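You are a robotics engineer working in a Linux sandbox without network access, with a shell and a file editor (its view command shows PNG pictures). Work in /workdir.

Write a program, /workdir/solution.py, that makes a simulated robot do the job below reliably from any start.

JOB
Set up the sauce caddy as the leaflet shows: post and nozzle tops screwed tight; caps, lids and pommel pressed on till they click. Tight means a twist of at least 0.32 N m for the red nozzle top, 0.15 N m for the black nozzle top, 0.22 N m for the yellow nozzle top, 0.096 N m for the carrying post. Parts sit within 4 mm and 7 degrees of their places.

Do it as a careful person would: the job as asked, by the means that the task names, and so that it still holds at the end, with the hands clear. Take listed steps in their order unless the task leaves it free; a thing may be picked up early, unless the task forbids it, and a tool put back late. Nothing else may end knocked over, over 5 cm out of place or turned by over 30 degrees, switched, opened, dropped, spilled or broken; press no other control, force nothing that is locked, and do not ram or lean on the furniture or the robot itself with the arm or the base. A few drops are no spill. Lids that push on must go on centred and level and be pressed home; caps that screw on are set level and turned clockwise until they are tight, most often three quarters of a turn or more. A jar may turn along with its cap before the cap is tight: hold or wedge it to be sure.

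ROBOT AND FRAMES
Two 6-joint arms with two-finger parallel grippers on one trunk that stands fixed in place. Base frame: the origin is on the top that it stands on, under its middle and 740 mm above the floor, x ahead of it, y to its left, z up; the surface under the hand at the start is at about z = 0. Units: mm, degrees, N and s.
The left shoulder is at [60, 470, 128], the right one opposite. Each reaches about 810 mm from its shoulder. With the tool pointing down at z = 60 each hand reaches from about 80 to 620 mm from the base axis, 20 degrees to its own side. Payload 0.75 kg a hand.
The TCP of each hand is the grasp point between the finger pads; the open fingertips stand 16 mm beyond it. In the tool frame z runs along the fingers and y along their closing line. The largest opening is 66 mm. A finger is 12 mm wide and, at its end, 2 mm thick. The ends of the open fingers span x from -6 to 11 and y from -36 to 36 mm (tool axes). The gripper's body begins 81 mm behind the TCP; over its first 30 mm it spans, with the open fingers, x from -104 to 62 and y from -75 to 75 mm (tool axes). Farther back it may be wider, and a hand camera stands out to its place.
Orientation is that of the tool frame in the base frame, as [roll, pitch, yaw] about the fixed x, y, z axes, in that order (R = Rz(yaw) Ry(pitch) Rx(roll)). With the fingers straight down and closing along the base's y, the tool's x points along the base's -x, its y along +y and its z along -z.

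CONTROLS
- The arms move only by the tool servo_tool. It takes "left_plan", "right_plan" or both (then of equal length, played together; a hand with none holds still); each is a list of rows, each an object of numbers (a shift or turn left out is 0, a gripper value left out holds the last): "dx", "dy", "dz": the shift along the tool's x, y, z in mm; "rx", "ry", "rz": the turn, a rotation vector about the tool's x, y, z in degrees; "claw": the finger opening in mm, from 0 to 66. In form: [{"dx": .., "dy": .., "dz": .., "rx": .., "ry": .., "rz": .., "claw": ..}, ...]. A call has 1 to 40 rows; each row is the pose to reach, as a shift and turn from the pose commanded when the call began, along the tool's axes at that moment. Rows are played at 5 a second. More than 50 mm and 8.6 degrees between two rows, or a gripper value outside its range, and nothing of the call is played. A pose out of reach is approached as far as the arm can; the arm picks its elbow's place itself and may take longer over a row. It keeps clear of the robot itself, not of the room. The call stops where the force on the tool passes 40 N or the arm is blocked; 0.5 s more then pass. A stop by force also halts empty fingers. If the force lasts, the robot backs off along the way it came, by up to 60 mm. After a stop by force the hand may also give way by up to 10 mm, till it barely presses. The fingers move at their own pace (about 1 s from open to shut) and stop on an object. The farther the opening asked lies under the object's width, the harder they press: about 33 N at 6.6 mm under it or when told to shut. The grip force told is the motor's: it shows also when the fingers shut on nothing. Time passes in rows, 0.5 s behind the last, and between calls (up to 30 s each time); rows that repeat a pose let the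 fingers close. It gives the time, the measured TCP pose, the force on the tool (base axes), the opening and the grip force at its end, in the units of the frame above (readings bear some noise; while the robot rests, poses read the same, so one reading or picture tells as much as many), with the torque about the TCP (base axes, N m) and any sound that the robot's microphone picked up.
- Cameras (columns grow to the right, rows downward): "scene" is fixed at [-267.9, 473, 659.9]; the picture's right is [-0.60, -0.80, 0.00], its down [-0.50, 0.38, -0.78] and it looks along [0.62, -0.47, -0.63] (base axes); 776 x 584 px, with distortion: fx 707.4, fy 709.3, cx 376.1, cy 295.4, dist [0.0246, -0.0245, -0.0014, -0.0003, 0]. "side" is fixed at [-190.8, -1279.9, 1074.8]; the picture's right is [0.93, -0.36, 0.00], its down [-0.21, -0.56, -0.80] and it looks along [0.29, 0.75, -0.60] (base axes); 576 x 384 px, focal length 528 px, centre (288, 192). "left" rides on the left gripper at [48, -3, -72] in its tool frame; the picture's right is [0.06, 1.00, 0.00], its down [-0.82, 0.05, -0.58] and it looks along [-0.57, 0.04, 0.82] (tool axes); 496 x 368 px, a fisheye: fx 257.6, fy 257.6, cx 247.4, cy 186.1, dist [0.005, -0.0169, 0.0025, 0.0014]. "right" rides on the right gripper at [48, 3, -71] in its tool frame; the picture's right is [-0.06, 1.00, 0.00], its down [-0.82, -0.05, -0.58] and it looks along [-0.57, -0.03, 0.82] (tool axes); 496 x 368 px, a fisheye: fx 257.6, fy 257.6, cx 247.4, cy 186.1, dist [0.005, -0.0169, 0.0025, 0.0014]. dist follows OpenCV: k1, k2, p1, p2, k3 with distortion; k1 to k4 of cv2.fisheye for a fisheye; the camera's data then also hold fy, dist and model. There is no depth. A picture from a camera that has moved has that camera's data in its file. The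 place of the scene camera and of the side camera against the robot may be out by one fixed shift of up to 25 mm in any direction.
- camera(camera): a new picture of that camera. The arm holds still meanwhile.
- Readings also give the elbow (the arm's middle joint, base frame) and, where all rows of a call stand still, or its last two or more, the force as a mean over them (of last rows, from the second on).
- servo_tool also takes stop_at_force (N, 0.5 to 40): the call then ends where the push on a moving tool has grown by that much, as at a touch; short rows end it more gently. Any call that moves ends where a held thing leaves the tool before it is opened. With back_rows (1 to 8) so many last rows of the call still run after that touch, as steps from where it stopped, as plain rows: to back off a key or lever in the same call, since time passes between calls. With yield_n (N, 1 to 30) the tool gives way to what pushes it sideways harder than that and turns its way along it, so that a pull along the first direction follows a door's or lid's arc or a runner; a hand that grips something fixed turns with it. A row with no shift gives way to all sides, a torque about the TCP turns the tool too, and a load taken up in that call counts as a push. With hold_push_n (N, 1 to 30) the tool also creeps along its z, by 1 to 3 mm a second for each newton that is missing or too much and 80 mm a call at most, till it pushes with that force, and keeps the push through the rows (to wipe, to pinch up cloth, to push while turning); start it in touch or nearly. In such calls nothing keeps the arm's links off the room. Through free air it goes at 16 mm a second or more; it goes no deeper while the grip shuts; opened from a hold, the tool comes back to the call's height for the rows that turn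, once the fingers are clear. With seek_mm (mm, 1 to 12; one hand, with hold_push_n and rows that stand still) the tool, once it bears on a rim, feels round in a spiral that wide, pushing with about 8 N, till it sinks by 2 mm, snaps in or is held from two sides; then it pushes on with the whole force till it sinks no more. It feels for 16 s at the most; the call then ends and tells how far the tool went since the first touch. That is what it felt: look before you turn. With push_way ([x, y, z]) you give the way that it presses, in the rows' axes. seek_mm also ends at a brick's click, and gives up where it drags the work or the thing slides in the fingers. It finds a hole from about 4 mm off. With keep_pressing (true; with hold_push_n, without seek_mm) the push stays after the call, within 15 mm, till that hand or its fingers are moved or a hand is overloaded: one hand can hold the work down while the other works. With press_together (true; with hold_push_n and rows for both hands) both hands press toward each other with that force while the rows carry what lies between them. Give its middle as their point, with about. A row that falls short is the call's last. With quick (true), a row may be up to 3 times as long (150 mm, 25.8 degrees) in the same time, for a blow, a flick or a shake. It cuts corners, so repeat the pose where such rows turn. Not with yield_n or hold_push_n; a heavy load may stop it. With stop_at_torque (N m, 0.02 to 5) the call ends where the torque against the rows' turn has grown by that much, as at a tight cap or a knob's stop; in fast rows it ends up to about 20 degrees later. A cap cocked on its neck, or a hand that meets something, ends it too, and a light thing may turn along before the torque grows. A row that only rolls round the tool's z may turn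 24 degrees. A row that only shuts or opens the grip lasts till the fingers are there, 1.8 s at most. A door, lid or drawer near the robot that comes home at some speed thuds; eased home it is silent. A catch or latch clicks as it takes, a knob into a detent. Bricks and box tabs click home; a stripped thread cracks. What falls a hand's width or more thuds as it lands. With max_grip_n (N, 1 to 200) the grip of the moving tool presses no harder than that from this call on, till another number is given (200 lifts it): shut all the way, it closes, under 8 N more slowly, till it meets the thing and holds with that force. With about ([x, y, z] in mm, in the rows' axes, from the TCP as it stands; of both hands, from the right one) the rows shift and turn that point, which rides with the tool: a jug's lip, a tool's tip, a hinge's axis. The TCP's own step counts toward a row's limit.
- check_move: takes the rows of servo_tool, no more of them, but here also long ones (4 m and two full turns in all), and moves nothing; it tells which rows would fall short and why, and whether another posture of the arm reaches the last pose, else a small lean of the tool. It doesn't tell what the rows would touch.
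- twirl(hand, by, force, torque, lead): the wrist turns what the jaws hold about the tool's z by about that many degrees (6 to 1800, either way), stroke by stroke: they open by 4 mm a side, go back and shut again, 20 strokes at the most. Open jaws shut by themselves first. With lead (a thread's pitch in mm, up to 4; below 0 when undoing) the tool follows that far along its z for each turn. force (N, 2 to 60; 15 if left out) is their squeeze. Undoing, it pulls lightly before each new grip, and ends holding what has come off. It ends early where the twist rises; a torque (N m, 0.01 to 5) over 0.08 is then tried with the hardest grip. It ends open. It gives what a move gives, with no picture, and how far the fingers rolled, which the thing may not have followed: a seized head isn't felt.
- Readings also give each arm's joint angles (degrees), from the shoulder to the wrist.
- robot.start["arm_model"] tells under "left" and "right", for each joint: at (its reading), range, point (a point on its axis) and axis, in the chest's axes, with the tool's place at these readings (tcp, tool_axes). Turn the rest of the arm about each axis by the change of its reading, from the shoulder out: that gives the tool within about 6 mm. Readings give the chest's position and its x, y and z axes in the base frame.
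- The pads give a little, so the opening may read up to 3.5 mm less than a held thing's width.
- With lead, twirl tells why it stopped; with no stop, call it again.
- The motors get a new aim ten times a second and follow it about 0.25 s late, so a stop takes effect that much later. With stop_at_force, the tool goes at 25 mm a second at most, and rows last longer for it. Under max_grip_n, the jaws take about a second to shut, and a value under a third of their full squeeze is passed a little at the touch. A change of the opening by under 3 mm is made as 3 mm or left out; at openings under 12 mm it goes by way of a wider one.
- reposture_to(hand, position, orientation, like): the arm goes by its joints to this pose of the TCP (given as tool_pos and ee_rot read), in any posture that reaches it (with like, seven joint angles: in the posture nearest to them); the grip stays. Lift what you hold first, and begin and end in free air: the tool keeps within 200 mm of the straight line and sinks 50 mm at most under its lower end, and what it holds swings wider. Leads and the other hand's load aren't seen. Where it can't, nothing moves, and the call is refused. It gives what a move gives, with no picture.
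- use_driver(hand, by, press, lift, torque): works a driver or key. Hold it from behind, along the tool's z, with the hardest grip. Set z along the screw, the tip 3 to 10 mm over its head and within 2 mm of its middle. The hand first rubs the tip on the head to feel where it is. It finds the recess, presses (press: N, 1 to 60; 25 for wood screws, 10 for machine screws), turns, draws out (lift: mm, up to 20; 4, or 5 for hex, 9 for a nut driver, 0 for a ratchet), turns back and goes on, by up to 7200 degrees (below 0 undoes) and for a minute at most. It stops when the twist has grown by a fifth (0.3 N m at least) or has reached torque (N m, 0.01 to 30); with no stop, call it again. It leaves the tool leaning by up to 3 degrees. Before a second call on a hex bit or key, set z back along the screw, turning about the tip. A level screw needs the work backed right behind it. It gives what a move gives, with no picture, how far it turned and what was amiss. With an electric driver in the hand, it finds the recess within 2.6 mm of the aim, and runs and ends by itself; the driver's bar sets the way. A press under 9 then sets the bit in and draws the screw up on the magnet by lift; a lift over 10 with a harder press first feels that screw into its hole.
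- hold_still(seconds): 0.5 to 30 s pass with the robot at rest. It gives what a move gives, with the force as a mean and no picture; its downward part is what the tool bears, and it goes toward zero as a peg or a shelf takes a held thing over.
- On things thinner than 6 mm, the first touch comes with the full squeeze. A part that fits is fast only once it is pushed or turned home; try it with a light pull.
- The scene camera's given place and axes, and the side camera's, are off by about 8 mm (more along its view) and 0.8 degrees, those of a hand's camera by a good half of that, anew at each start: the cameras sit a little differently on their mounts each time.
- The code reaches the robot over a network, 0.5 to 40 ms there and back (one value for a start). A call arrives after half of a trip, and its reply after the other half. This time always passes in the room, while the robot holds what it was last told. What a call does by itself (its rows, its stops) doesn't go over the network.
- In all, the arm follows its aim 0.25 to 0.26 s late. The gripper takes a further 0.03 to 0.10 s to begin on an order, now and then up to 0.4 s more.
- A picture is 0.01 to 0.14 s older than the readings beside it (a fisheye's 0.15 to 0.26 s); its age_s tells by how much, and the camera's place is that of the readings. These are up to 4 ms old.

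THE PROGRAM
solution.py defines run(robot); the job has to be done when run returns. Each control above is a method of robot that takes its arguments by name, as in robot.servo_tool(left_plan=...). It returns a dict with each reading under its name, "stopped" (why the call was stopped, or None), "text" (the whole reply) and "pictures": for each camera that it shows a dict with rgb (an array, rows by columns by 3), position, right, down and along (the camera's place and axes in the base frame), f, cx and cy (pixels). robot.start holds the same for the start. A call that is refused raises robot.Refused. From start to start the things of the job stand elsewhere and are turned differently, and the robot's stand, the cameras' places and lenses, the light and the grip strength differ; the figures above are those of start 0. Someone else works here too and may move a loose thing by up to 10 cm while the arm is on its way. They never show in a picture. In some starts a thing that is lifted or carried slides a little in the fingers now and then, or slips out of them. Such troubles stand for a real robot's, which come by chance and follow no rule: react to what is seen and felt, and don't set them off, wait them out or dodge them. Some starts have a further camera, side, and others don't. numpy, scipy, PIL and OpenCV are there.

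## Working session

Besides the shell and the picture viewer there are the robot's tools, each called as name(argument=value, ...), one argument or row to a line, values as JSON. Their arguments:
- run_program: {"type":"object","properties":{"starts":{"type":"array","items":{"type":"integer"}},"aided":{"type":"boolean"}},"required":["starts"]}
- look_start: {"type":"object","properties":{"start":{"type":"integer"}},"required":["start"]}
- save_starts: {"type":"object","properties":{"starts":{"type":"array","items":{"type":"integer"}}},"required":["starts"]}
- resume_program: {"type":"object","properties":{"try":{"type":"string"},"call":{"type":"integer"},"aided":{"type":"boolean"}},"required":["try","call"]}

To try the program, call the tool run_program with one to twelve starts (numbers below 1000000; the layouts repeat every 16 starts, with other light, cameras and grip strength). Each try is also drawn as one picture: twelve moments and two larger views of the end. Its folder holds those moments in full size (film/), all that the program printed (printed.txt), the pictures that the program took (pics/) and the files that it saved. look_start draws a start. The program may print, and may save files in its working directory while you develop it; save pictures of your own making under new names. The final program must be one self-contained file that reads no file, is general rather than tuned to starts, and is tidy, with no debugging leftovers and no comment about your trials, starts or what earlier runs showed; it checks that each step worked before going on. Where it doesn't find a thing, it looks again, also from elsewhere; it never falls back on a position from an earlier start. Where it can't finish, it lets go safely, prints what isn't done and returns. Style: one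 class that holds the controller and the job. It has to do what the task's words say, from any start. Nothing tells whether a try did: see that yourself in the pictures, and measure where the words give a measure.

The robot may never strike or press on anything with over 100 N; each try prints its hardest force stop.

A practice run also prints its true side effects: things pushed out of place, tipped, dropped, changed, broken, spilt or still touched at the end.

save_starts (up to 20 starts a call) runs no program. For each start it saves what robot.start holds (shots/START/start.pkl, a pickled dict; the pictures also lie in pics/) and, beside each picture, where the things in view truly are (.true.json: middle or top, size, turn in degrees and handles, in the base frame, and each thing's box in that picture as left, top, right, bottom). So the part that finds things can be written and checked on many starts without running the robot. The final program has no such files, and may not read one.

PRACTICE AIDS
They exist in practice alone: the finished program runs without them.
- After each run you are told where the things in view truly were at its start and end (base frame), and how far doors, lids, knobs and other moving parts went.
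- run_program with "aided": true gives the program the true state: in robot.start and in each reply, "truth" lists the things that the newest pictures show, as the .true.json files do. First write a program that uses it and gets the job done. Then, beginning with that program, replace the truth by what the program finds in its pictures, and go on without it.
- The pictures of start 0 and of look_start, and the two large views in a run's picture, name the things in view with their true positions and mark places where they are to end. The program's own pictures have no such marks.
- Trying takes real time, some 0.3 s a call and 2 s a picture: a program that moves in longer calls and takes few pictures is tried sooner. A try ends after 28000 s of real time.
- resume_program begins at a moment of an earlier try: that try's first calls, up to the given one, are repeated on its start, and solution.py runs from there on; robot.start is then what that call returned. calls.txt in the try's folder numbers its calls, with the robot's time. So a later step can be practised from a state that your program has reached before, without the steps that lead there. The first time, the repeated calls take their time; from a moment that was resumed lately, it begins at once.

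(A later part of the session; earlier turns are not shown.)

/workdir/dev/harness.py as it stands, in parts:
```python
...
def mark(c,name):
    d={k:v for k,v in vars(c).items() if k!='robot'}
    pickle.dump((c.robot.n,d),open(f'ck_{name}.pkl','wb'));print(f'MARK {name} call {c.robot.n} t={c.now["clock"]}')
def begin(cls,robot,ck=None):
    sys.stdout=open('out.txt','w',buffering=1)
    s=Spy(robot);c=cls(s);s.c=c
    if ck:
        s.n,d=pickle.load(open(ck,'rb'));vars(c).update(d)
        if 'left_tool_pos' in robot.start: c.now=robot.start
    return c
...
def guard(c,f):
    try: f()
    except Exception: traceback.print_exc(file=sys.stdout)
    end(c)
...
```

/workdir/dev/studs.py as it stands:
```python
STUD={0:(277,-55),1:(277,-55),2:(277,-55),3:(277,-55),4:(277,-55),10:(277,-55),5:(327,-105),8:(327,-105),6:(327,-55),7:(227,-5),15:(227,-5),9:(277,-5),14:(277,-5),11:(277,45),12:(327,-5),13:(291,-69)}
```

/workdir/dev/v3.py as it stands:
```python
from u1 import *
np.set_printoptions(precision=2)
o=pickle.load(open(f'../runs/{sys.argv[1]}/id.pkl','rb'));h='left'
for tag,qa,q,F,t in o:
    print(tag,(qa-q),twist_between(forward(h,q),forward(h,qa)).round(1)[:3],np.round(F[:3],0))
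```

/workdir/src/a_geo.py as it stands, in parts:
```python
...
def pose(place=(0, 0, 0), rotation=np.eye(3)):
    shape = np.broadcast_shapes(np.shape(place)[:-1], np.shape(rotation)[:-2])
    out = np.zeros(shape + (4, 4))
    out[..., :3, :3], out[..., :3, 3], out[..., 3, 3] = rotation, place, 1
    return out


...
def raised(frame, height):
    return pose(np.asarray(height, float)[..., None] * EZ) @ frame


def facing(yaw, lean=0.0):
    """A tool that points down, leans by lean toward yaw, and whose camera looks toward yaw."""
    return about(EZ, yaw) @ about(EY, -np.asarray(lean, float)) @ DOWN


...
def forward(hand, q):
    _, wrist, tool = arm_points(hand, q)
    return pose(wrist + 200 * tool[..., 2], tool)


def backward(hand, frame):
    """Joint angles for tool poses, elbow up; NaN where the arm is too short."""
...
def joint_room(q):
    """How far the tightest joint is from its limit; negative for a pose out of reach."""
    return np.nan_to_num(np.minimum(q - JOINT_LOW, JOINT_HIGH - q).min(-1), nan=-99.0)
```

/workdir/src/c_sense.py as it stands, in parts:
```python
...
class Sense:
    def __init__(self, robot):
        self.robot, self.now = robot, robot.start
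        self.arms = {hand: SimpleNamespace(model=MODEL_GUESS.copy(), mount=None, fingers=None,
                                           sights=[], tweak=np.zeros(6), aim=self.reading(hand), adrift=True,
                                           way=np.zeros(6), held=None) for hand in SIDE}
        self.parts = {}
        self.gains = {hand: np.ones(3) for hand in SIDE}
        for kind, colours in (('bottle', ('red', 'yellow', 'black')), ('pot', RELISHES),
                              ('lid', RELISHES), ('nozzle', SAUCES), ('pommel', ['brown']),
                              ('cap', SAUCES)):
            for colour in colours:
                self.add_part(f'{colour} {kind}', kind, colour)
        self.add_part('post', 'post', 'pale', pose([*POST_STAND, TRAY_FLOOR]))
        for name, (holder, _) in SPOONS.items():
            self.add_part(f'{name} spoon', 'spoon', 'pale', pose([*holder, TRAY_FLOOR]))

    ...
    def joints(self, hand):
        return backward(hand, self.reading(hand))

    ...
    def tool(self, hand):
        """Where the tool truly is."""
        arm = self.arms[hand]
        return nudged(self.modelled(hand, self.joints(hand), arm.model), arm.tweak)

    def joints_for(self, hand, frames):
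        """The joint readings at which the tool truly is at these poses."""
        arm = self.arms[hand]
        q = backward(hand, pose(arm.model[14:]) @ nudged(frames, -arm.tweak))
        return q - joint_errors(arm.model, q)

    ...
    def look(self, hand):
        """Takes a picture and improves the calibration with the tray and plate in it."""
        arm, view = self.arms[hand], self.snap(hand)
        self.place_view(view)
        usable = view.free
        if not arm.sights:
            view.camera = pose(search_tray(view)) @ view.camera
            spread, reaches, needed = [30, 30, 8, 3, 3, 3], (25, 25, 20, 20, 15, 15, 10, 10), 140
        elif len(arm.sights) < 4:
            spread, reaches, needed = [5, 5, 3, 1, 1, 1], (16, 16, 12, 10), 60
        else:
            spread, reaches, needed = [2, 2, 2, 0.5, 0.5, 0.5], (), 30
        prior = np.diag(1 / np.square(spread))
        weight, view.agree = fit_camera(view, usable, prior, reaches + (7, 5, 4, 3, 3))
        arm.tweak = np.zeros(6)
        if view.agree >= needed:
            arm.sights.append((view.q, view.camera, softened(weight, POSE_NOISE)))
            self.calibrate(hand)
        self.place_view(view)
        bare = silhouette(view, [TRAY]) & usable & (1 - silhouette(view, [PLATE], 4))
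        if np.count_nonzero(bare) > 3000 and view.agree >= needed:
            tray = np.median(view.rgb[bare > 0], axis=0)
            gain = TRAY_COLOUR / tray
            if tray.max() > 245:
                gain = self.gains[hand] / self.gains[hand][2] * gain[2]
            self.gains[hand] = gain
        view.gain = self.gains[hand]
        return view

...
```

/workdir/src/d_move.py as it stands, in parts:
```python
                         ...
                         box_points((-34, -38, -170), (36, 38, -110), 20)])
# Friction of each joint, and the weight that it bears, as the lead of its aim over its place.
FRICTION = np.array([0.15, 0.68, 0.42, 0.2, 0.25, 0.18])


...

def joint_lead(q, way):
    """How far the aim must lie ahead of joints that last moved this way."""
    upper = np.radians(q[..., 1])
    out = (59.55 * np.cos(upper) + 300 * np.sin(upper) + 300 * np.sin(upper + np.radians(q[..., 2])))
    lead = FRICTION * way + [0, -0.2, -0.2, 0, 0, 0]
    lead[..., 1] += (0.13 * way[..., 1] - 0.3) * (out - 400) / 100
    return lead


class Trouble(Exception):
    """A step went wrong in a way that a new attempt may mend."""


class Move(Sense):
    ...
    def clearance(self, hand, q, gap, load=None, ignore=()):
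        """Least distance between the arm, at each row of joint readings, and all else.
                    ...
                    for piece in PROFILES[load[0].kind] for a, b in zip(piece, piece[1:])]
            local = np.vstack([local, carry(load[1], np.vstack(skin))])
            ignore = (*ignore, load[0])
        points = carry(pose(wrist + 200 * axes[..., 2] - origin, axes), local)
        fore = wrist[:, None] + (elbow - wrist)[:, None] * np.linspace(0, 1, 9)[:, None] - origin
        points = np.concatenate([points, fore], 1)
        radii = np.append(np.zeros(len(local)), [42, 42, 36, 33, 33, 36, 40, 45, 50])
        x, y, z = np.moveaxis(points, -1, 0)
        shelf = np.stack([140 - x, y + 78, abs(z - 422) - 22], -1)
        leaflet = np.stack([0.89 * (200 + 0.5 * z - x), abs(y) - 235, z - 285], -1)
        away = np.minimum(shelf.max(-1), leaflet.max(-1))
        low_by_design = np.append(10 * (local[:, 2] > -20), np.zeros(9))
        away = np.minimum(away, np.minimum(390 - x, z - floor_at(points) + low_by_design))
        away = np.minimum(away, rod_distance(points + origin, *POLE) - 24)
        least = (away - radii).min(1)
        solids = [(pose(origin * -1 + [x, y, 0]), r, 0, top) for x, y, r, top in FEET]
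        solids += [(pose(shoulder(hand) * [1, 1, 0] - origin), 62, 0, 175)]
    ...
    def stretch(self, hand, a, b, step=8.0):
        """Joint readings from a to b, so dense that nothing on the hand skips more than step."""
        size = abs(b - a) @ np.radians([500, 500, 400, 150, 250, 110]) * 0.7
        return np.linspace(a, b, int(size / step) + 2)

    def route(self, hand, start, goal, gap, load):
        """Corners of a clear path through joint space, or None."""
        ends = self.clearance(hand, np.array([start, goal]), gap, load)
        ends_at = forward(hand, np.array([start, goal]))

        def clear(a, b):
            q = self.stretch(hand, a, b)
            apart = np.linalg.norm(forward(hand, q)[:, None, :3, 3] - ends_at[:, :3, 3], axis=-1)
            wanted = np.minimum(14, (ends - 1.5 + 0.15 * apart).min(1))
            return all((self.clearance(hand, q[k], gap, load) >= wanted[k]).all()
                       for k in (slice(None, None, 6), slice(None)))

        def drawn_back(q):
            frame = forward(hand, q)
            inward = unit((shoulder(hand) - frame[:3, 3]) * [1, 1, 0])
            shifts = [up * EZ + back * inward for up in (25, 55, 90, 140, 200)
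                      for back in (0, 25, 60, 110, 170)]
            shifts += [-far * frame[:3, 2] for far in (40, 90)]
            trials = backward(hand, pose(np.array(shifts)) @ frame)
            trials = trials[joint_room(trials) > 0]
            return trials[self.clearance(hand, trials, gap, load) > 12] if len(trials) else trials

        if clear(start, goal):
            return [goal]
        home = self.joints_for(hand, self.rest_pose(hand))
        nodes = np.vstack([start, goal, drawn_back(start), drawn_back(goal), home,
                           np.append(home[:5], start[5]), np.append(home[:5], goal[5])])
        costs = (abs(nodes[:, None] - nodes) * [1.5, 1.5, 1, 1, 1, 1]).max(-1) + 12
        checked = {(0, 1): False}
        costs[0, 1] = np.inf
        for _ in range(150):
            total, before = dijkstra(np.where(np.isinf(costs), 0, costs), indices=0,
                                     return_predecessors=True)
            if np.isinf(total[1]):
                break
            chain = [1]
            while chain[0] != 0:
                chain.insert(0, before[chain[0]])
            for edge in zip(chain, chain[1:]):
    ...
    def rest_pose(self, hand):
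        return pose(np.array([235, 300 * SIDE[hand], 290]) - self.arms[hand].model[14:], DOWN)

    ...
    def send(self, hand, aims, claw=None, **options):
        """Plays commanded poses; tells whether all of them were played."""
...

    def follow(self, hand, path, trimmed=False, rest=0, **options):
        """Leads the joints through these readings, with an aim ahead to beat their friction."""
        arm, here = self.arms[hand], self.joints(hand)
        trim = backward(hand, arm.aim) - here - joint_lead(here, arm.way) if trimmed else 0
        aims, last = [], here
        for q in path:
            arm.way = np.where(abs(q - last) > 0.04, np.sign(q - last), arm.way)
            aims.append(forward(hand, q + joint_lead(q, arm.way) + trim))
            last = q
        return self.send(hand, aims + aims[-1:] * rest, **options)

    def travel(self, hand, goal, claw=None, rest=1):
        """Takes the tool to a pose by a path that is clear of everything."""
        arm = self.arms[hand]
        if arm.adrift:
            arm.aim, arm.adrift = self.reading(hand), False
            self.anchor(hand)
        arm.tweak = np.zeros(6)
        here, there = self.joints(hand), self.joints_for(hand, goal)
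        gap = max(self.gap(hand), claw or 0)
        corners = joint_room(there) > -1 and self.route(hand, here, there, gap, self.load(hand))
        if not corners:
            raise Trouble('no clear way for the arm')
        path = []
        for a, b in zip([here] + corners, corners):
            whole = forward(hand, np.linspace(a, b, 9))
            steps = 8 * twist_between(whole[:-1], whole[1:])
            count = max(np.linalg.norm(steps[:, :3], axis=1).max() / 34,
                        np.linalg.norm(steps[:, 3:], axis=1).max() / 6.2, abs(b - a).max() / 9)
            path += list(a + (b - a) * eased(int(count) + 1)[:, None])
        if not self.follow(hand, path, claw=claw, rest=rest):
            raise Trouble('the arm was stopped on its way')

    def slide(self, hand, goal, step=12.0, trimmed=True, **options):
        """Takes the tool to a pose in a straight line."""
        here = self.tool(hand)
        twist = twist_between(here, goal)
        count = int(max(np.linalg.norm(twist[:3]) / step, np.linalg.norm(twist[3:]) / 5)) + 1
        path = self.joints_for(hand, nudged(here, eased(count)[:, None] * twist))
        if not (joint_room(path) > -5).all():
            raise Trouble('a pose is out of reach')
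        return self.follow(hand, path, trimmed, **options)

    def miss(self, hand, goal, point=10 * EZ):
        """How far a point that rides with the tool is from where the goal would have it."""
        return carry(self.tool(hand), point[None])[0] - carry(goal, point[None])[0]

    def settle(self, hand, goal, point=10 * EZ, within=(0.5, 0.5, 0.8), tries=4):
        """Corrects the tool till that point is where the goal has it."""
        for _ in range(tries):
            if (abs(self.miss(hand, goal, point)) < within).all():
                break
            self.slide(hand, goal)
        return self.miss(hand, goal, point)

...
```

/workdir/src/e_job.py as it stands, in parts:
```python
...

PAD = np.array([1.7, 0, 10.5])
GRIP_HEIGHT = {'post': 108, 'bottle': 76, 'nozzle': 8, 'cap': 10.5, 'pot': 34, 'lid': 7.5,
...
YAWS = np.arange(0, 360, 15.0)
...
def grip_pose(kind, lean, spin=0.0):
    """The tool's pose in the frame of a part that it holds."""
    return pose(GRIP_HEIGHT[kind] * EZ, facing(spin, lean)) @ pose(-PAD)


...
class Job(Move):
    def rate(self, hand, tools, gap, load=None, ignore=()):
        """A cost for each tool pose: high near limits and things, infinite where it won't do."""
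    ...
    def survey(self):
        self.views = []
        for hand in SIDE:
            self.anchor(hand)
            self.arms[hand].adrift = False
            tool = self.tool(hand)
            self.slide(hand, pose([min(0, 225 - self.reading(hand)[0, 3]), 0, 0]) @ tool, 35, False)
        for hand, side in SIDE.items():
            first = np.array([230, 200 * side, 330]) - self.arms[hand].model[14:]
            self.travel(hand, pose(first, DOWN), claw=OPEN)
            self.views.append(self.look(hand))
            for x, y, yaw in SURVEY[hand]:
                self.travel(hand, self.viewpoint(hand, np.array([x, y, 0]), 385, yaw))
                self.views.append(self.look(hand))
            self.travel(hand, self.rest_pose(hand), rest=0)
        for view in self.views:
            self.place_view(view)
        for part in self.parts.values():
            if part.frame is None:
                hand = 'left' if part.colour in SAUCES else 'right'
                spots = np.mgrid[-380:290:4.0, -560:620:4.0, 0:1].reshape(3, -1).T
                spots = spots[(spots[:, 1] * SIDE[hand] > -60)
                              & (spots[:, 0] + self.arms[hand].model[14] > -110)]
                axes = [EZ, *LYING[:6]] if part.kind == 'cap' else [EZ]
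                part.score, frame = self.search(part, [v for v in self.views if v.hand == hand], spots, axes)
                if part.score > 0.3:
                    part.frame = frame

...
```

```bash
cd /workdir/dev; python v3.py 012_start4 > ../tmp/o.txt; grep '^-' ../tmp/o.txt; grep -v '^-' ../tmp/o.txt
```

```text
- [ 0.21 -2.65  1.36 -0.32 -0.63 -0.05] [-4.3  5.2 13.3] [ 10. -14.   7.]
- [-0.15 -2.19  0.26 -0.28 -0.22 -0.35] [-0.6  4.6 15.6] [ 10. -14.   6.]
- [-0.21 -2.03 -0.02 -0.19 -0.06 -0.6 ] [-0.2  4.2 15.8] [  9. -14.   6.]
- [-0.17 -2.12  0.82 -0.14 -0.88 -0.41] [-0.5  3.8 12.1] [ 10. -14.   6.]
- [ 0.31 -1.71  0.1  -0.32 -0.31 -0.07] [-2.4  1.2 12.7] [ 10. -13.   6.]
- [ 0.05 -2.1   0.63 -0.12 -0.56 -0.11] [-2.2  3.2 12.9] [ 10. -14.   6.]
- [-0.24 -1.59  0.12 -0.23 -0.41 -0.3 ] [ 1.   3.2 11.7] [  9. -14.   5.]
- [ 0.16 -1.51  0.21 -0.19 -0.63  0.11] [-1.2  0.7 10.6] [ 10. -14.   5.]
- [ 0.37 -1.58  0.22 -0.3  -0.77  0.21] [-2.  -0.3 11.1] [  9. -12.   6.]
- [ 0.31 -1.06 -1.19 -0.25  0.39 -0.  ] [-1.1 -1.1 14.5] [ 10. -14.   5.]
- [-0.14 -1.24 -0.83 -0.18  0.12 -0.24] [ 1.2  1.2 14. ] [  7. -10.   4.]
- [-0.23 -1.63  0.09 -0.29 -0.27 -0.4 ] [ 0.8  3.6 12.1] [  9. -14.   6.]
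- [-0.3  -1.67  0.06 -0.15 -0.56 -0.17] [ 1.5  2.8 12.6] [  9. -15.   6.]
- [-0.37 -1.42 -0.6  -0.09  0.1  -0.46] [ 1.8  2.9 14.1] [  9. -14.   5.]
- [-0.25 -1.54 -0.36 -0.17 -0.07 -0.44] [ 1.1  2.8 13.8] [  9. -14.   6.]
- [-0.17 -1.53 -0.46 -0.35 -0.07 -0.07] [ 1.3  2.5 14.3] [  9. -15.   7.]
- [-0.04 -1.46 -0.47 -0.3  -0.2   0.07] [ 0.7  1.3 13.8] [  9. -13.   5.]
- [-0.08 -1.36 -0.56 -0.18 -0.02 -0.07] [ 0.5  1.4 13.5] [  9. -14.   6.]
- [-0.04 -1.29 -0.72 -0.1   0.13 -0.03] [ 0.1  1.  13.8] [  9. -14.   6.]
- [-0.1  -1.39 -0.7   0.01  0.04  0.  ] [ 0.2  1.  14.4] [  7. -10.   2.]
- [-0.29 -1.49 -0.28 -0.07 -0.34 -0.16] [ 1.5  2.1 13. ] [  9. -13.   6.]
- [-0.45 -1.42 -0.38 -0.04 -0.17 -0.22] [ 2.3  2.9 13. ] [  9. -14.   6.]
- [-0.12 -1.28 -0.66 -0.35 -0.11 -0.12] [ 1.7  1.3 13.5] [  9. -15.   6.]
- [-0.28 -1.29 -0.65 -0.21  0.21 -0.17] [ 1.6  2.7 13.4] [ 10. -14.   6.]
A [-0.12 -0.84 -0.74  0.22  0.66  0.4 ] [-0.6  1.4 10.4] [-8. 12. -8.]
A [-0.19 -0.71 -1.02  0.4   0.69  0.15] [-0.2  0.5 10.8] [-7. 12. -6.]
A [-0.46 -0.51 -1.11  0.35  0.66 -0.03] [2.1 1.1 9.7] [-8. 12. -7.]
A [-0.13 -0.6  -0.12  0.41 -0.33  0.31] [-0.1 -0.6  5.2] [-8. 12. -6.]
A [ 0.02 -0.22 -1.02  0.39  0.42  0.36] [-0.7 -1.8  7. ] [-9. 12. -7.]
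A [-0.65 -0.52  0.04  0.48 -0.52 -0.2 ] [3.3 1.1 3.8] [-7. 13. -8.]
B [ 0.04 -0.05 -0.92  0.13 -0.01  0.56] [ 0.7 -2.7  5.1] [-8. 12. -7.]
B [-0.09 -0.07 -0.46  0.44 -0.38  0.26] [ 0.6 -2.6  2.9] [-8. 12. -7.]
B [ 0.01  0.61 -2.45  0.27  0.83  0.23] [ 2.  -5.2  8. ] [-7. 12. -8.]
B [-0.12  0.38 -2.03  0.04  0.62  0.19] [ 3.  -3.5  7.6] [-7. 12. -7.]
B [-0.47 -0.49 -0.96  0.26  0.44 -0.24] [2.6 1.  8.8] [-7. 13. -6.]
B [-0.39 -0.53 -0.02  0.04 -0.48  0.02] [2.9 0.8 4.2] [-8. 12. -6.]
C [ 0.15  0.33 -1.86  0.02  0.72 -0.04] [ 0.8 -3.7  7.1] [-6. 10. -5.]
C [ 0.25  0.21 -1.4   0.25  0.41  0.18] [-0.8 -4.1  5.7] [-8. 12. -7.]
C [ 0.17  0.39 -2.06  0.08  0.78  0.28] [ 0.8 -4.3  7.7] [-7. 13. -9.]
C [ 0.    0.05 -1.27  0.21  0.29  0.03] [ 0.8 -2.8  6.2] [-7. 13. -7.]
C [ 0.29  0.41 -2.04  0.08  0.73  0.19] [ 0.1 -4.9  7.4] [-7. 12. -8.]
C [ 0.06  0.36 -1.92  0.26  0.55 -0.11] [ 1.1 -4.5  7.2] [-7. 13. -8.]
D [ 0.05 -0.18 -1.12  0.37  0.12 -0.01] [-0.1 -3.1  7.2] [-7. 14. -8.]
D [ 0.17  0.33 -1.67  0.16  0.5   0.18] [ 0.4 -4.2  6.1] [-3.  6. -2.]
D [-0.07  0.12 -1.38  0.4   0.21 -0.13] [ 1.1 -3.5  6.2] [-8. 13. -7.]
D [-0.11  0.24 -1.65  0.35  0.45  0.13] [ 1.6 -3.4  6.7] [-6. 11. -6.]
D [-0.11  0.41 -2.21  0.21  0.87 -0.19] [ 2.3 -3.6  8.3] [-8. 13. -7.]
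D [-0.    0.12 -1.6   0.17  0.42 -0.08] [ 1.3 -3.3  7.4] [-7. 12. -6.]
t [-0.01  0.1  -1.55  0.17  0.39 -0.09] [ 1.3 -3.2  7.3] [-7. 11. -6.]
t [-0.06  0.08 -1.52  0.18  0.38 -0.14] [ 1.6 -2.9  7.3] [-7. 12. -6.]
t [-0.07  0.05 -1.47  0.17  0.35 -0.15] [ 1.6 -2.8  7.2] [-6. 11. -6.]
t [-0.07 -0.04 -1.32  0.18  0.31 -0.15] [ 1.4 -2.4  7.2] [-6. 10. -6.]
t [-0.07 -0.08 -1.27  0.17  0.29 -0.15] [ 1.3 -2.3  7.2] [-5. 10. -5.]
t [-0.07 -0.1  -1.22  0.18  0.26 -0.15] [ 1.3 -2.2  7.1] [-5.  9. -6.]
t [-0.07 -0.1  -1.22  0.17  0.26 -0.15] [ 1.3 -2.2  7.1] [-4.  9. -5.]
t [-0.08 -0.12 -1.17  0.18  0.23 -0.16] [ 1.3 -2.1  7. ] [-5.  9. -5.]
t [-0.08 -0.12 -1.17  0.17  0.23 -0.16] [ 1.3 -2.1  7. ] [-5. 10. -5.]
t [-0.08 -0.14 -1.12  0.18  0.2  -0.16] [ 1.3 -2.   6.9] [-5.  8. -5.]
t [-0.09 -0.14 -1.12  0.17  0.2  -0.17] [ 1.3 -2.   6.9] [-4.  6. -3.]
t [-0.09 -0.16 -1.09  0.18  0.19 -0.17] [ 1.3 -1.9  6.9] [-3.  6. -3.]
t [-0.09 -0.16 -1.07  0.17  0.17 -0.17] [ 1.3 -1.9  6.8] [-2.  3. -2.]
t [-0.09 -0.16 -1.09  0.18  0.19 -0.17] [ 1.3 -1.9  6.9] [ 1. -1.  1.]
t [-0.11 -0.15 -1.11  0.17  0.19 -0.19] [ 1.4 -1.9  6.9] [1. 0. 2.]
t [-0.1  -0.14 -1.13  0.18  0.22 -0.18] [ 1.4 -1.9  7. ] [-2.  3. -1.]
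t [-0.08 -0.16 -1.06  0.17  0.15 -0.16] [ 1.2 -2.   6.7] [-1.  2. -2.]
t [-0.07 -0.16 -1.04  0.18  0.14 -0.15] [ 1.2 -2.   6.6] [-5. 10. -5.]
t [-0.08 -0.16 -1.04  0.17  0.13 -0.16] [ 1.2 -2.   6.6] [-1.  3. -2.]
t [-0.07 -0.16 -1.04  0.18  0.14 -0.15] [ 1.2 -2.   6.6] [-2.  2. -1.]
t [-0.08 -0.18 -1.01  0.17  0.12 -0.16] [ 1.2 -1.9  6.6] [-2.  3. -1.]
t [-0.08 -0.18 -1.01  0.18  0.13 -0.16] [ 1.2 -1.9  6.6] [-1.  2. -1.]
t [-0.08 -0.18 -1.01  0.17  0.12 -0.16] [ 1.2 -1.9  6.6] [-1.  2. -1.]
t [-0.09 -0.16 -1.03  0.18  0.13 -0.17] [ 1.3 -1.9  6.6] [-1.  3. -1.]
t [-0.09 -0.17 -1.05  0.17  0.15 -0.17] [ 1.3 -1.9  6.7] [-0. -0.  1.]
t [-0.09 -0.16 -1.05  0.18  0.15 -0.17] [ 1.3 -1.9  6.7] [1. 0. 1.]
t [-0.06 -0.21 -0.99  0.09  0.08 -0.14] [ 1.3 -1.9  6.7] [-1.  3. -2.]
t [-0.05 -0.2  -0.99  0.09  0.08 -0.14] [ 1.3 -1.9  6.7] [-1.  2. -1.]
t [-0.06 -0.21 -0.99  0.09  0.08 -0.14] [ 1.3 -1.9  6.7] [-0.  2. -1.]
t [-0.05 -0.2  -0.99  0.09  0.08 -0.14] [ 1.3 -1.9  6.7] [-1.  2. -1.]
t [-0.06 -0.22 -0.98  0.09  0.09 -0.15] [ 1.3 -1.8  6.8] [-2.  3. -0.]
t [-0.06 -0.22 -0.98  0.09  0.09 -0.15] [ 1.3 -1.8  6.8] [ 3. -5.  4.]
t [-0.07 -0.21 -1.02  0.09  0.11 -0.16] [ 1.4 -1.8  6.9] [ 1. -2.  3.]
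t [-0.07 -0.2  -1.05  0.09  0.14 -0.16] [ 1.4 -1.8  7. ] [ 2. -2.  3.]
t [-0.07 -0.21 -1.06  0.09  0.15 -0.16] [ 1.4 -1.8  7.1] [ 0.  1. -0.]
t [-0.07 -0.2  -1.07  0.09  0.16 -0.16] [ 1.4 -1.8  7.1] [-1.  1. -1.]
t [-0.07 -0.21 -1.06  0.09  0.15 -0.16] [ 1.4 -1.8  7.1] [-1.  2.  0.]
t [-0.07 -0.2  -1.07  0.09  0.16 -0.16] [ 1.4 -1.8  7.1] [-0.  2. -1.]
t [-0.08 -0.19 -1.08  0.09  0.16 -0.17] [ 1.5 -1.8  7.1] [-1.  1.  1.]
t [-0.08 -0.19 -1.09  0.09  0.16 -0.17] [ 1.5 -1.8  7.1] [-1.  1. -0.]
t [-0.09 -0.21 -1.07  0.09  0.17 -0.18] [ 1.5 -1.7  7.2] [-0.  1.  1.]
t [-0.09 -0.21 -1.08  0.09  0.18 -0.17] [ 1.5 -1.7  7.2] [-1.  1. -1.]
t [-0.09 -0.21 -1.07  0.09  0.17 -0.18] [ 1.5 -1.7  7.2] [-1.  0.  0.]
t [-0.09 -0.21 -1.08  0.09  0.18 -0.17] [ 1.5 -1.7  7.2] [-1.  1.  0.]
t [-0.09 -0.21 -1.07  0.09  0.17 -0.18] [ 1.5 -1.7  7.2] [-0.  1.  0.]
t [-0.09 -0.21 -1.08  0.09  0.18 -0.17] [ 1.5 -1.7  7.2] [-1.  2. -1.]
t [-0.1  -0.2  -1.09  0.09  0.18 -0.19] [ 1.6 -1.7  7.2] [-1.  0. -1.]
t [-0.1  -0.2  -1.1   0.09  0.18 -0.19] [ 1.6 -1.7  7.2] [-1.  1. -1.]
t [-0.1  -0.2  -1.09  0.09  0.18 -0.19] [ 1.6 -1.7  7.2] [-1.  2. -1.]
t [-0.1  -0.2  -1.1   0.09  0.18 -0.19] [ 1.6 -1.7  7.2] [-0.  1. -1.]
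t [-0.1  -0.2  -1.09  0.09  0.18 -0.19] [ 1.6 -1.7  7.2] [ 3. -5.  4.]
t [-0.12 -0.14 -1.22  0.09  0.25 -0.21] [ 1.9 -1.8  7.4] [ 2. -3.  3.]
t [-0.13 -0.14 -1.22  0.09  0.24 -0.22] [ 1.9 -1.8  7.4] [ 1. -4.  2.]
t [-0.12 -0.14 -1.24  0.09  0.27 -0.21] [ 1.9 -1.8  7.5] [ 2. -2.  2.]
t [-0.15 -0.21 -1.14  0.14  0.15 -0.23] [ 1.9 -1.8  7.5] [ 2. -2.  1.]
t [-0.15 -0.2  -1.17  0.14  0.17 -0.23] [ 1.9 -1.8  7.6] [ 3. -3.  3.]
t [-0.15 -0.19 -1.19  0.14  0.18 -0.23] [ 1.9 -1.9  7.6] [ 2. -4.  3.]
t [-0.15 -0.17 -1.23  0.14  0.21 -0.23] [ 2.  -1.9  7.7] [ 2. -4.  3.]
t [-0.16 -0.17 -1.23  0.14  0.2  -0.24] [ 2.  -1.9  7.7] [ 1. -4.  4.]
t [-0.15 -0.17 -1.26  0.14  0.23 -0.23] [ 2.  -1.9  7.8] [-2.  2. -0.]
u [-0.15 -0.2  -1.19  0.14  0.19 -0.23] [ 1.9 -1.8  7.7] [-4.  6. -3.]
u [-0.14 -0.18 -1.2   0.14  0.18 -0.22] [ 1.9 -1.9  7.6] [-1.  2. -2.]
u [-0.1  -0.22 -1.14  0.06  0.11 -0.19] [ 1.9 -1.9  7.6] [ 3. -4.  3.]
u [-0.1  -0.22 -1.14  0.06  0.11 -0.19] [ 1.9 -1.9  7.6] [ 1. -1.  0.]
u [-0.1  -0.22 -1.16  0.06  0.13 -0.19] [ 1.9 -1.9  7.7] [ 4. -5.  4.]
u [-0.1  -0.22 -1.18  0.06  0.15 -0.19] [ 1.9 -1.9  7.8] [-0.  1.  0.]
u [-0.11 -0.16 -1.21  0.06  0.12 -0.2 ] [ 2.1 -2.1  7.5] [-2.  3. -2.]
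u [-0.11 -0.24 -1.06  0.06  0.06 -0.2 ] [ 1.9 -1.8  7.4] [-3.  7. -2.]
u [-0.11 -0.24 -1.08  0.06  0.08 -0.2 ] [ 1.9 -1.8  7.5] [ 2. -0. -1.]
u [-0.1  -0.27 -1.04  0.06  0.06 -0.19] [ 1.8 -1.7  7.5] [-3.  5. -2.]
u [-0.08 -0.21 -1.14  0.    0.18 -0.18] [ 1.8 -1.7  7.5] [-6.  9. -5.]
u [-0.13 -0.21 -1.1   0.09  0.19 -0.22] [ 1.8 -1.5  7.3] [-2.  4. -1.]
u [-0.13 -0.21 -1.12  0.09  0.21 -0.22] [ 1.8 -1.5  7.4] [-1. -1. -0.]
u [-0.13 -0.19 -1.15  0.09  0.22 -0.21] [ 1.8 -1.6  7.4] [-2.  2. -0.]
u [-0.13 -0.2  -1.14  0.09  0.23 -0.22] [ 1.8 -1.5  7.5] [ 1. -1.  1.]
```

```bash
cd /workdir
cd dev; cat > ck.py <<'E'
import sys,pickle,glob,time;sys.path[:0]=['/workdir/src']
from e_job import *
from u1 import dots,save,sheet,STUD
np.set_printoptions(suppress=True,linewidth=170,precision=1)
def load(run,name,cls=Job):
    c=cls.__new__(cls);n,d=pickle.load(open(glob.glob(f'/workdir/runs/{run}')[0]+f'/ck_{name}.pkl','rb'));vars(c).update(d);return c
E
cat > v4.py <<'E'
from ck import *
c=load('010_start4','held');h='right';p=c.parts['post']
T1=pose([0,0,12.])@grip_pose('post',12,YAWS)
q=c.joints_for(h,raised(T1,30));print(c.joints(h));print(joint_room(q),c.clearance(h,np.nan_to_num(q),17,c.load(h)))
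print(c.clearance(h,c.joints(h)[None],17,c.load(h)))
for i in np.where(joint_room(q)>0)[0][::3]:
    t=time.time();r=c.route(h,c.joints(h),q[i],17,c.load(h));print(i,r and len(r),round(time.time()-t,2))
c=load('010_start12','end');p=c.parts['post']
T0=p.frame@grip_pose('post',12,YAWS)
for z in (0,25,75):
    q=c.joints_for(h,raised(T0,z));print(z,joint_room(q).round(),c.clearance(h,np.nan_to_num(q),40,None,[p]).round())
E
python v4.py
```

```text
[ 49.8  37.3  50.4 -13.6  96.6 110. ]
[42.8 46.6 49.6 51.5 51.9 51.7 50.5 47.7 44.2 40.1 35.7 31.3 27.2 23.6 20.7  8.7 -5.4 -0.4 13.7 22.5 25.9 29.8 34.2 38.6] [12.7 12.7 12.7 12.7 12.7 12.7 12.7 12.7 12.7 12.7 12.7 12.7 12.7 12.7 12.7 12.7 12.7 12.7 12.7 12.7 12.7 12.7 12.7 12.7]
[18.3]
0 None 0.45
3 None 0.4
6 None 0.41
9 None 0.42
12 None 0.36
15 None 0.32
20 None 0.41
23 None 0.51
0 [ 19.  23.  25.  25.  25.  23.  19.  12.  -8. -99. -99. -99. -99. -99. -99. -99. -99. -99. -99. -99. -99. -99.  -8.  12.] [ 34.  34.  35.  35.  35.  35.  35.  35.  35. 295. 295. 295. 295. 295. 295. 295. 295. 295. 295. 295. 295. 295.  32.  32.]
25 [ 11.  17.  21.  22.  21.  17.  11.  -2. -99. -99. -99. -99. -99. -99. -99. -99. -99. -99. -99. -99. -99. -99. -99.  -2.] [ 10.  10.  10.  10.  10.  10.  10.  10. 295. 295. 295. 295. 295. 295. 295. 295. 295. 295. 295. 295. 295. 295. 295.  10.]
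75 [-99. -99. -99.  -2. -99. -99. -99. -99. -99. -99. -99. -99. -99. -99. -99. -99. -99. -99. -99. -99. -99. -99. -99. -99.] [295. 295. 295. -22. 295. 295. 295. 295. 295. 295. 295. 295. 295. 295. 295. 295. 295. 295. 295. 295. 295. 295. 295. 295.]
```

```bash
cd /workdir/dev; cat > v4.py <<'E'
from ck import *
c=load('010_start4','held');h='right';p=c.parts['post']
a=c.joints(h);T=c.tool(h)
for up in (0,25,55,90):
  for back in (0,25,60,110):
    q=c.joints_for(h,pose([-back*.7,-back*.7,up])@T);print(up,back,joint_room(q).round(), c.clearance(h,c.stretch(h,a,q),17,c.load(h)) if joint_room(q)>0 else '')
E
python v4.py
```

```text
0 0 24.0 [18.3 18.3]
0 25 29.0 [18.3 18.  17.5 16.5 16.4 16.4 16.4 16.4 16.3 16.1 15.9 15.8 15.6 15.5 15.3 15.2]
0 60 34.0 [18.3 17.9 17.4 16.2 15.9 15.8 15.6 15.5 15.3 15.  14.7 14.4 14.2 13.9 13.7 13.4 13.2 14.6 15.  15.1 15.2 15.2 15.3 15.5 15.6 15.7 15.9 16.1 16.3 16.5 16.7]
0 110 38.0 [18.3 17.7 17.2 16.2 15.2 14.9 14.6 14.3 14.  13.6 13.1 12.7 12.3 11.9 11.5 12.4 12.3 12.1 12.  11.9 11.8 11.7 11.7 11.6 11.6 11.6 11.6 11.6 11.7 11.7 11.8 13.4 15.1
 16.7 18.4 20.1 20.7 18.8 17.  15.4 13.9 12.6 11.5 10.3  9.1  8.3  7.8  7.8  8.2  8.7]
25 0 19.0 [18.3 15.2 12.2  9.1  6.   2.9 -0.1 -3.2]
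25 25 24.0 [18.3 15.7 13.1 10.5  8.   5.5  3.   4.6  5.8  4.   2.1]
25 60 29.0 [18.3 17.  15.6 14.3 13.  11.7 10.5  9.2  8.   6.5  5.3  4.3  3.3  2.3  1.4  0.4 -0.5 -1.4 -2.2 -2.1 -0.4  1.3  3.   4.8  6.5  8.3 10.1]
25 110 34.0 [18.3 17.2 16.  14.9 13.8 12.8 11.7 10.3  9.2  8.3  7.5  6.7  5.9  5.1  4.4  3.6  2.9  2.2  1.6  0.9  0.3  0.1  1.8  3.5  5.2  6.9  8.6 10.3 12.1 13.8 15.6 17.4 19.1
 20.9 20.6 18.9 17.3 16.  14.8 13.9 13.  12.1 11.5 11.2 11.3 11.7 12. ]
55 0 11.0 [18.3 15.7 13.  10.4  7.8  5.2  2.6 -0.1 -2.7 -5.3 -6.8 -6.8 -6.8 -6.9 -7.  -7.1 -7.3 -7.5 -7.7]
55 25 18.0 [18.3 11.8  5.4 -1.   0.7  2.9  5.1  4.6  2.1]
55 60 24.0 [18.3 15.4 12.5  9.6  6.8  4.   3.7  5.6  4.9  3.   1.  -1.  -3.  -5.1 -4.8 -2.7 -0.6  1.5  3.6  5.8  7.9 10.1]
55 110 29.0 [18.3 16.4 14.4 12.5 10.7  8.8  7.   5.2  5.8  5.5  3.8  2.1  0.4 -1.3 -3.1 -4.9 -4.4 -2.6 -0.7  1.2  3.   4.9  6.8  8.8 10.7 12.6 14.6 16.6 18.5 20.5 22.5 24.5 26.5
 28.6 30.6 31.3 30.4 29.6 28.7 30.5 32.6 34.7]
90 0 -99.0 
90 25 9.0 [18.3 13.5  8.7  4.  -0.8 -3.9 -3.1 -2.2 -1.3 -0.3  0.7  1.7  2.8  3.9  5.1  5.   3.6  2.1]
90 60 16.0 [18.3 13.3  8.3  3.3  0.9  3.   5.2  5.   2.7  0.4 -2.  -4.4 -5.1 -2.6 -0.1  2.4  4.9  6.9  4.2]
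90 110 22.0 [18.3 15.3 12.2  9.2  6.2  3.3  3.8  5.8  5.2  3.3  1.3 -0.7 -2.7 -4.7 -4.4 -2.3 -0.1  2.   4.1  6.3  8.5 10.7 12.9 15.1 16.  13.8 11.5 13.7 16.  18.3 20.6 19.5 17.5
 15.9 14.  12.1 10.3]
```

```bash
cd /workdir/src; python - <<'E'
s=open('d_move.py').read()
a=s.index('def joint_lead');b=s.index('class Trouble')
s=s[:a]+'''def joint_play(q):
    """By how much the joints sag under their aim, and by how much friction holds them back."""
    upper = np.radians(q[1])
    out = (59.55 * np.cos(upper) + 300 * np.sin(upper) + 300 * np.sin(upper + np.radians(q[2]))) / 100
    return (np.array([0, 0.8 - 0.32 * out, -0.55, 0, 0.05, 0]),
            np.array([0.13, 0.2 + 0.11 * out, 0.4, 0.17, 0.2, 0.12]))


'''+s[b:]
s=s.replace('''# Friction of each joint, and the weight that it bears, as the lead of its aim over its place.
FRICTION = np.array([0.15, 0.68, 0.42, 0.2, 0.25, 0.18])
''','')
a=s.index('    def follow');b=s.index('    def travel')
s=s[:a]+'''    def follow(self, hand, path, rest=0, free=True, **options):
        """Leads the joints through these readings, with an aim ahead to beat their friction.

        In free air it learns from where they end how far off their aim is just now.
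        """
        arm, aims = self.arms[hand], []
        start = held = self.joints(hand)
        way, run = np.zeros(6), np.zeros(6)
        for q in path:
            step = np.where(abs(q - held) > 0.03, q - held, 0)
            run = np.where(step * way < 0, 0, run) + step
            way, held = np.sign(run), held + step
            sag, friction = joint_play(q)
            aims.append(forward(hand, q + sag + arm.drift + way * friction))
        played = self.send(hand, aims + aims[-1:] * rest, **options)
        if played and free:
            lead = backward(hand, arm.aim) - self.joints(hand) - sag
            moving = ((self.joints(hand) - start) * way > 0.05) | (abs(run) > 0.8)
            arm.drift = np.where(moving, lead - way * friction,
                                 np.clip(arm.drift, lead - friction, lead + friction))
        return played

'''+s[b:]
s=s.replace("arm.tweak = np.zeros(6)\n        here","arm.tweak, arm.drift = np.zeros(6), 0.6 * arm.drift\n        here")
s=s.replace("step=12.0, trimmed=True, **options","step=12.0, **options").replace("self.follow(hand, path, trimmed, **options)","self.follow(hand, path, **options)")
s=s.replace("within=(0.5, 0.5, 0.8), tries=4","within=(0.5, 0.5, 0.8), tries=8")
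s=s.replace("[140 - x, y + 78, abs(z - 422) - 22]","[148 - x, y + 90, abs(z - 425) - 12]")
s=s.replace("""        corners = joint_room(there) > -1 and self.route(hand, here, there, gap, self.load(hand))
""","""        routes = (self.route(hand, here, there, gap, margin) for margin in (14, 8, 3))
        corners = joint_room(there) > -1 and next(filter(None, routes), None)
""")
s=s.replace('''def route(self, hand, start, goal, gap, load):
        """Corners of a clear path through joint space, or None."""
''','''def route(self, hand, start, goal, gap, margin):
        """Corners of a clear path through joint space, or None."""
        load = self.load(hand)
''').replace("np.minimum(14, (ends","np.minimum(margin, (ends").replace("gap, load) > 12]","gap, load) > margin]").replace("range(150)","range(250)")
open('d_move.py','w').write(s)
s=open('c_sense.py').read()
s=s.replace("way=np.zeros(6)","drift=np.zeros(6)")
open('c_sense.py','w').write(s)
s=open('e_job.py').read()
s=s.replace("@ tool, 35, False)","@ tool, 35)").replace("PAD = np.array([1.7, 0, 10.5])","PAD = np.array([0.5, 0, 10.5])")
open('e_job.py','w').write(s)
E
cd ..; cat > solution.py <<'E'
import sys; sys.path[:0]=['/workdir/src','/workdir/dev']
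from e_job import *
from harness import *
def run(robot):
    c=begin(Job,robot)
    def f():
        c.survey(); mark(c,'survey')
        rng=np.random.default_rng(0)
        for h in SIDE:
            for i in range(7):
                T=pose([rng.uniform(-60,60),rng.uniform(-40,120) if h=='left' else rng.uniform(-120,0),rng.uniform(90,160)],facing(rng.choice([0,-60,60])))
                if np.isinf(c.rate(h,T[None],66)[0]): continue
                c.travel(h,raised(T,15),rest=0);print(h[0],'arr',c.miss(h,raised(T,15)),c.arms[h].drift.round(2).tolist(),end=' ')
                for k in range(7):
                    c.slide(h,T);print(c.miss(h,T),end=' ')
                print()
            c.travel(h,c.rest_pose(h))
    guard(c,f)
E
```

```text
(no output)
```

run_program(
  starts=[4,12],
)

```text
start 4: the program ran to its end; ended at 163 s after 134 calls; force stops 0; side effects: none; picture: runs/013_start4/film.png
truly, at the start (base frame, mm): red squeeze bottle middle [456.0, 384.0, 57.0], turned 64.0 degrees; black squeeze bottle middle [407.0, 295.0, 66.0], turned -90.0 degrees; yellow squeeze bottle middle [223.0, 368.0, 57.0], turned 129.0 degrees; green relish pot middle [385.0, -294.0, 31.0], turned 19.0 degrees; relish spoon middle [427.0, 60.0, 60.0], turned -90.0 degrees; orange relish pot middle [209.0, -277.0, 31.0], turned 119.0 degrees; relish spoon middle [427.0, 10.0, 60.0], turned -90.0 degrees; blue relish pot middle [298.0, -287.0, 31.0], turned 21.0 degrees; relish spoon middle [427.0, -40.0, 60.0], turned -90.0 degrees; red nozzle top middle [381.0, 209.0, 31.0], turned 64.0 degrees; red tip cap middle [193.0, 155.0, 16.0], turned 167.0 degrees; black nozzle top middle [207.0, 239.0, 31.0], turned -56.0 degrees; black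 tip cap middle [419.0, 130.0, 16.0], turned 92.0 degrees; yellow nozzle top middle [317.0, 218.0, 31.0], turned -90.0 degrees; yellow tip cap middle [438.0, 176.0, 16.0], turned 1.0 degrees; green pot lid middle [227.0, -375.0, 15.0], turned -90.0 degrees
truly, at the end (base frame, mm): red squeeze bottle middle [456.0, 384.0, 57.0], turned 64.0 degrees; black squeeze bottle middle [407.0, 295.0, 66.0], turned -90.0 degrees; yellow squeeze bottle middle [223.0, 368.0, 57.0], turned 129.0 degrees; green relish pot middle [385.0, -294.0, 31.0], turned 19.0 degrees; relish spoon middle [427.0, 60.0, 60.0], turned -90.0 degrees; orange relish pot middle [209.0, -277.0, 31.0], turned 119.0 degrees; relish spoon middle [427.0, 10.0, 60.0], turned -90.0 degrees; blue relish pot middle [298.0, -287.0, 31.0], turned 21.0 degrees; relish spoon middle [427.0, -40.0, 60.0], turned -90.0 degrees; red nozzle top middle [381.0, 209.0, 31.0], turned 64.0 degrees; red tip cap middle [193.0, 155.0, 16.0], turned 167.0 degrees; black nozzle top middle [207.0, 239.0, 31.0], turned -56.0 degrees; black tip cap middle [419.0, 130.0, 16.0], turned 92.0 degrees; yellow nozzle top middle [317.0, 218.0, 31.0], turned -90.0 degrees; yellow tip cap middle [438.0, 176.0, 16.0], turned 1.0 degrees; green pot lid middle [227.0, -375.0, 15.0], turned -90.0 degrees

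start 12: the program ran to its end; ended at 162 s after 134 calls; force stops 0; side effects: none; picture: runs/013_start12/film.png
truly, at the start (base frame, mm): red squeeze bottle middle [520.0, 445.0, 57.0], turned -170.0 degrees; black squeeze bottle middle [436.0, 441.0, 57.0], turned 146.0 degrees; yellow squeeze bottle middle [165.0, 248.0, 57.0], turned -111.0 degrees; green relish pot middle [457.0, -225.0, 31.0], turned -90.0 degrees; relish spoon middle [477.0, 110.0, 60.0], turned -90.0 degrees; orange relish pot middle [277.0, -225.0, 31.0], turned -90.0 degrees; relish spoon middle [477.0, 60.0, 60.0], turned -90.0 degrees; blue relish pot middle [367.0, -225.0, 31.0], turned -90.0 degrees; relish spoon middle [477.0, 10.0, 60.0], turned -90.0 degrees; red nozzle top middle [371.0, 324.0, 31.0], turned 96.0 degrees; red tip cap middle [203.0, 192.0, 7.0], turned 80.0 degrees; black nozzle top middle [167.0, 357.0, 22.0], turned -174.0 degrees; black tip cap middle [410.0, 190.0, 16.0], turned 5.0 degrees; yellow nozzle top middle [390.0, 264.0, 31.0], turned -3.0 degrees; yellow tip cap middle [365.0, 424.0, 7.0], turned 75.0 degrees; green pot lid middle [122.0, -330.0, 6.0], turned 32.0 degrees
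truly, at the end (base frame, mm): red squeeze bottle middle [520.0, 445.0, 57.0], turned -170.0 degrees; black squeeze bottle middle [436.0, 441.0, 57.0], turned 146.0 degrees; yellow squeeze bottle middle [165.0, 248.0, 57.0], turned -111.0 degrees; green relish pot middle [457.0, -225.0, 31.0], turned -90.0 degrees; relish spoon middle [477.0, 110.0, 60.0], turned -90.0 degrees; orange relish pot middle [277.0, -225.0, 31.0], turned -90.0 degrees; relish spoon middle [477.0, 60.0, 60.0], turned -90.0 degrees; blue relish pot middle [367.0, -225.0, 31.0], turned -90.0 degrees; relish spoon middle [477.0, 10.0, 60.0], turned -90.0 degrees; red nozzle top middle [371.0, 324.0, 31.0], turned 96.0 degrees; red tip cap middle [203.0, 192.0, 7.0], turned 80.0 degrees; black nozzle top middle [167.0, 357.0, 22.0], turned -174.0 degrees; black tip cap middle [410.0, 190.0, 16.0], turned 5.0 degrees; yellow nozzle top middle [390.0, 264.0, 31.0], turned -3.0 degrees; yellow tip cap middle [365.0, 424.0, 7.0], turned 75.0 degrees; green pot lid middle [122.0, -330.0, 6.0], turned 32.0 degrees
```

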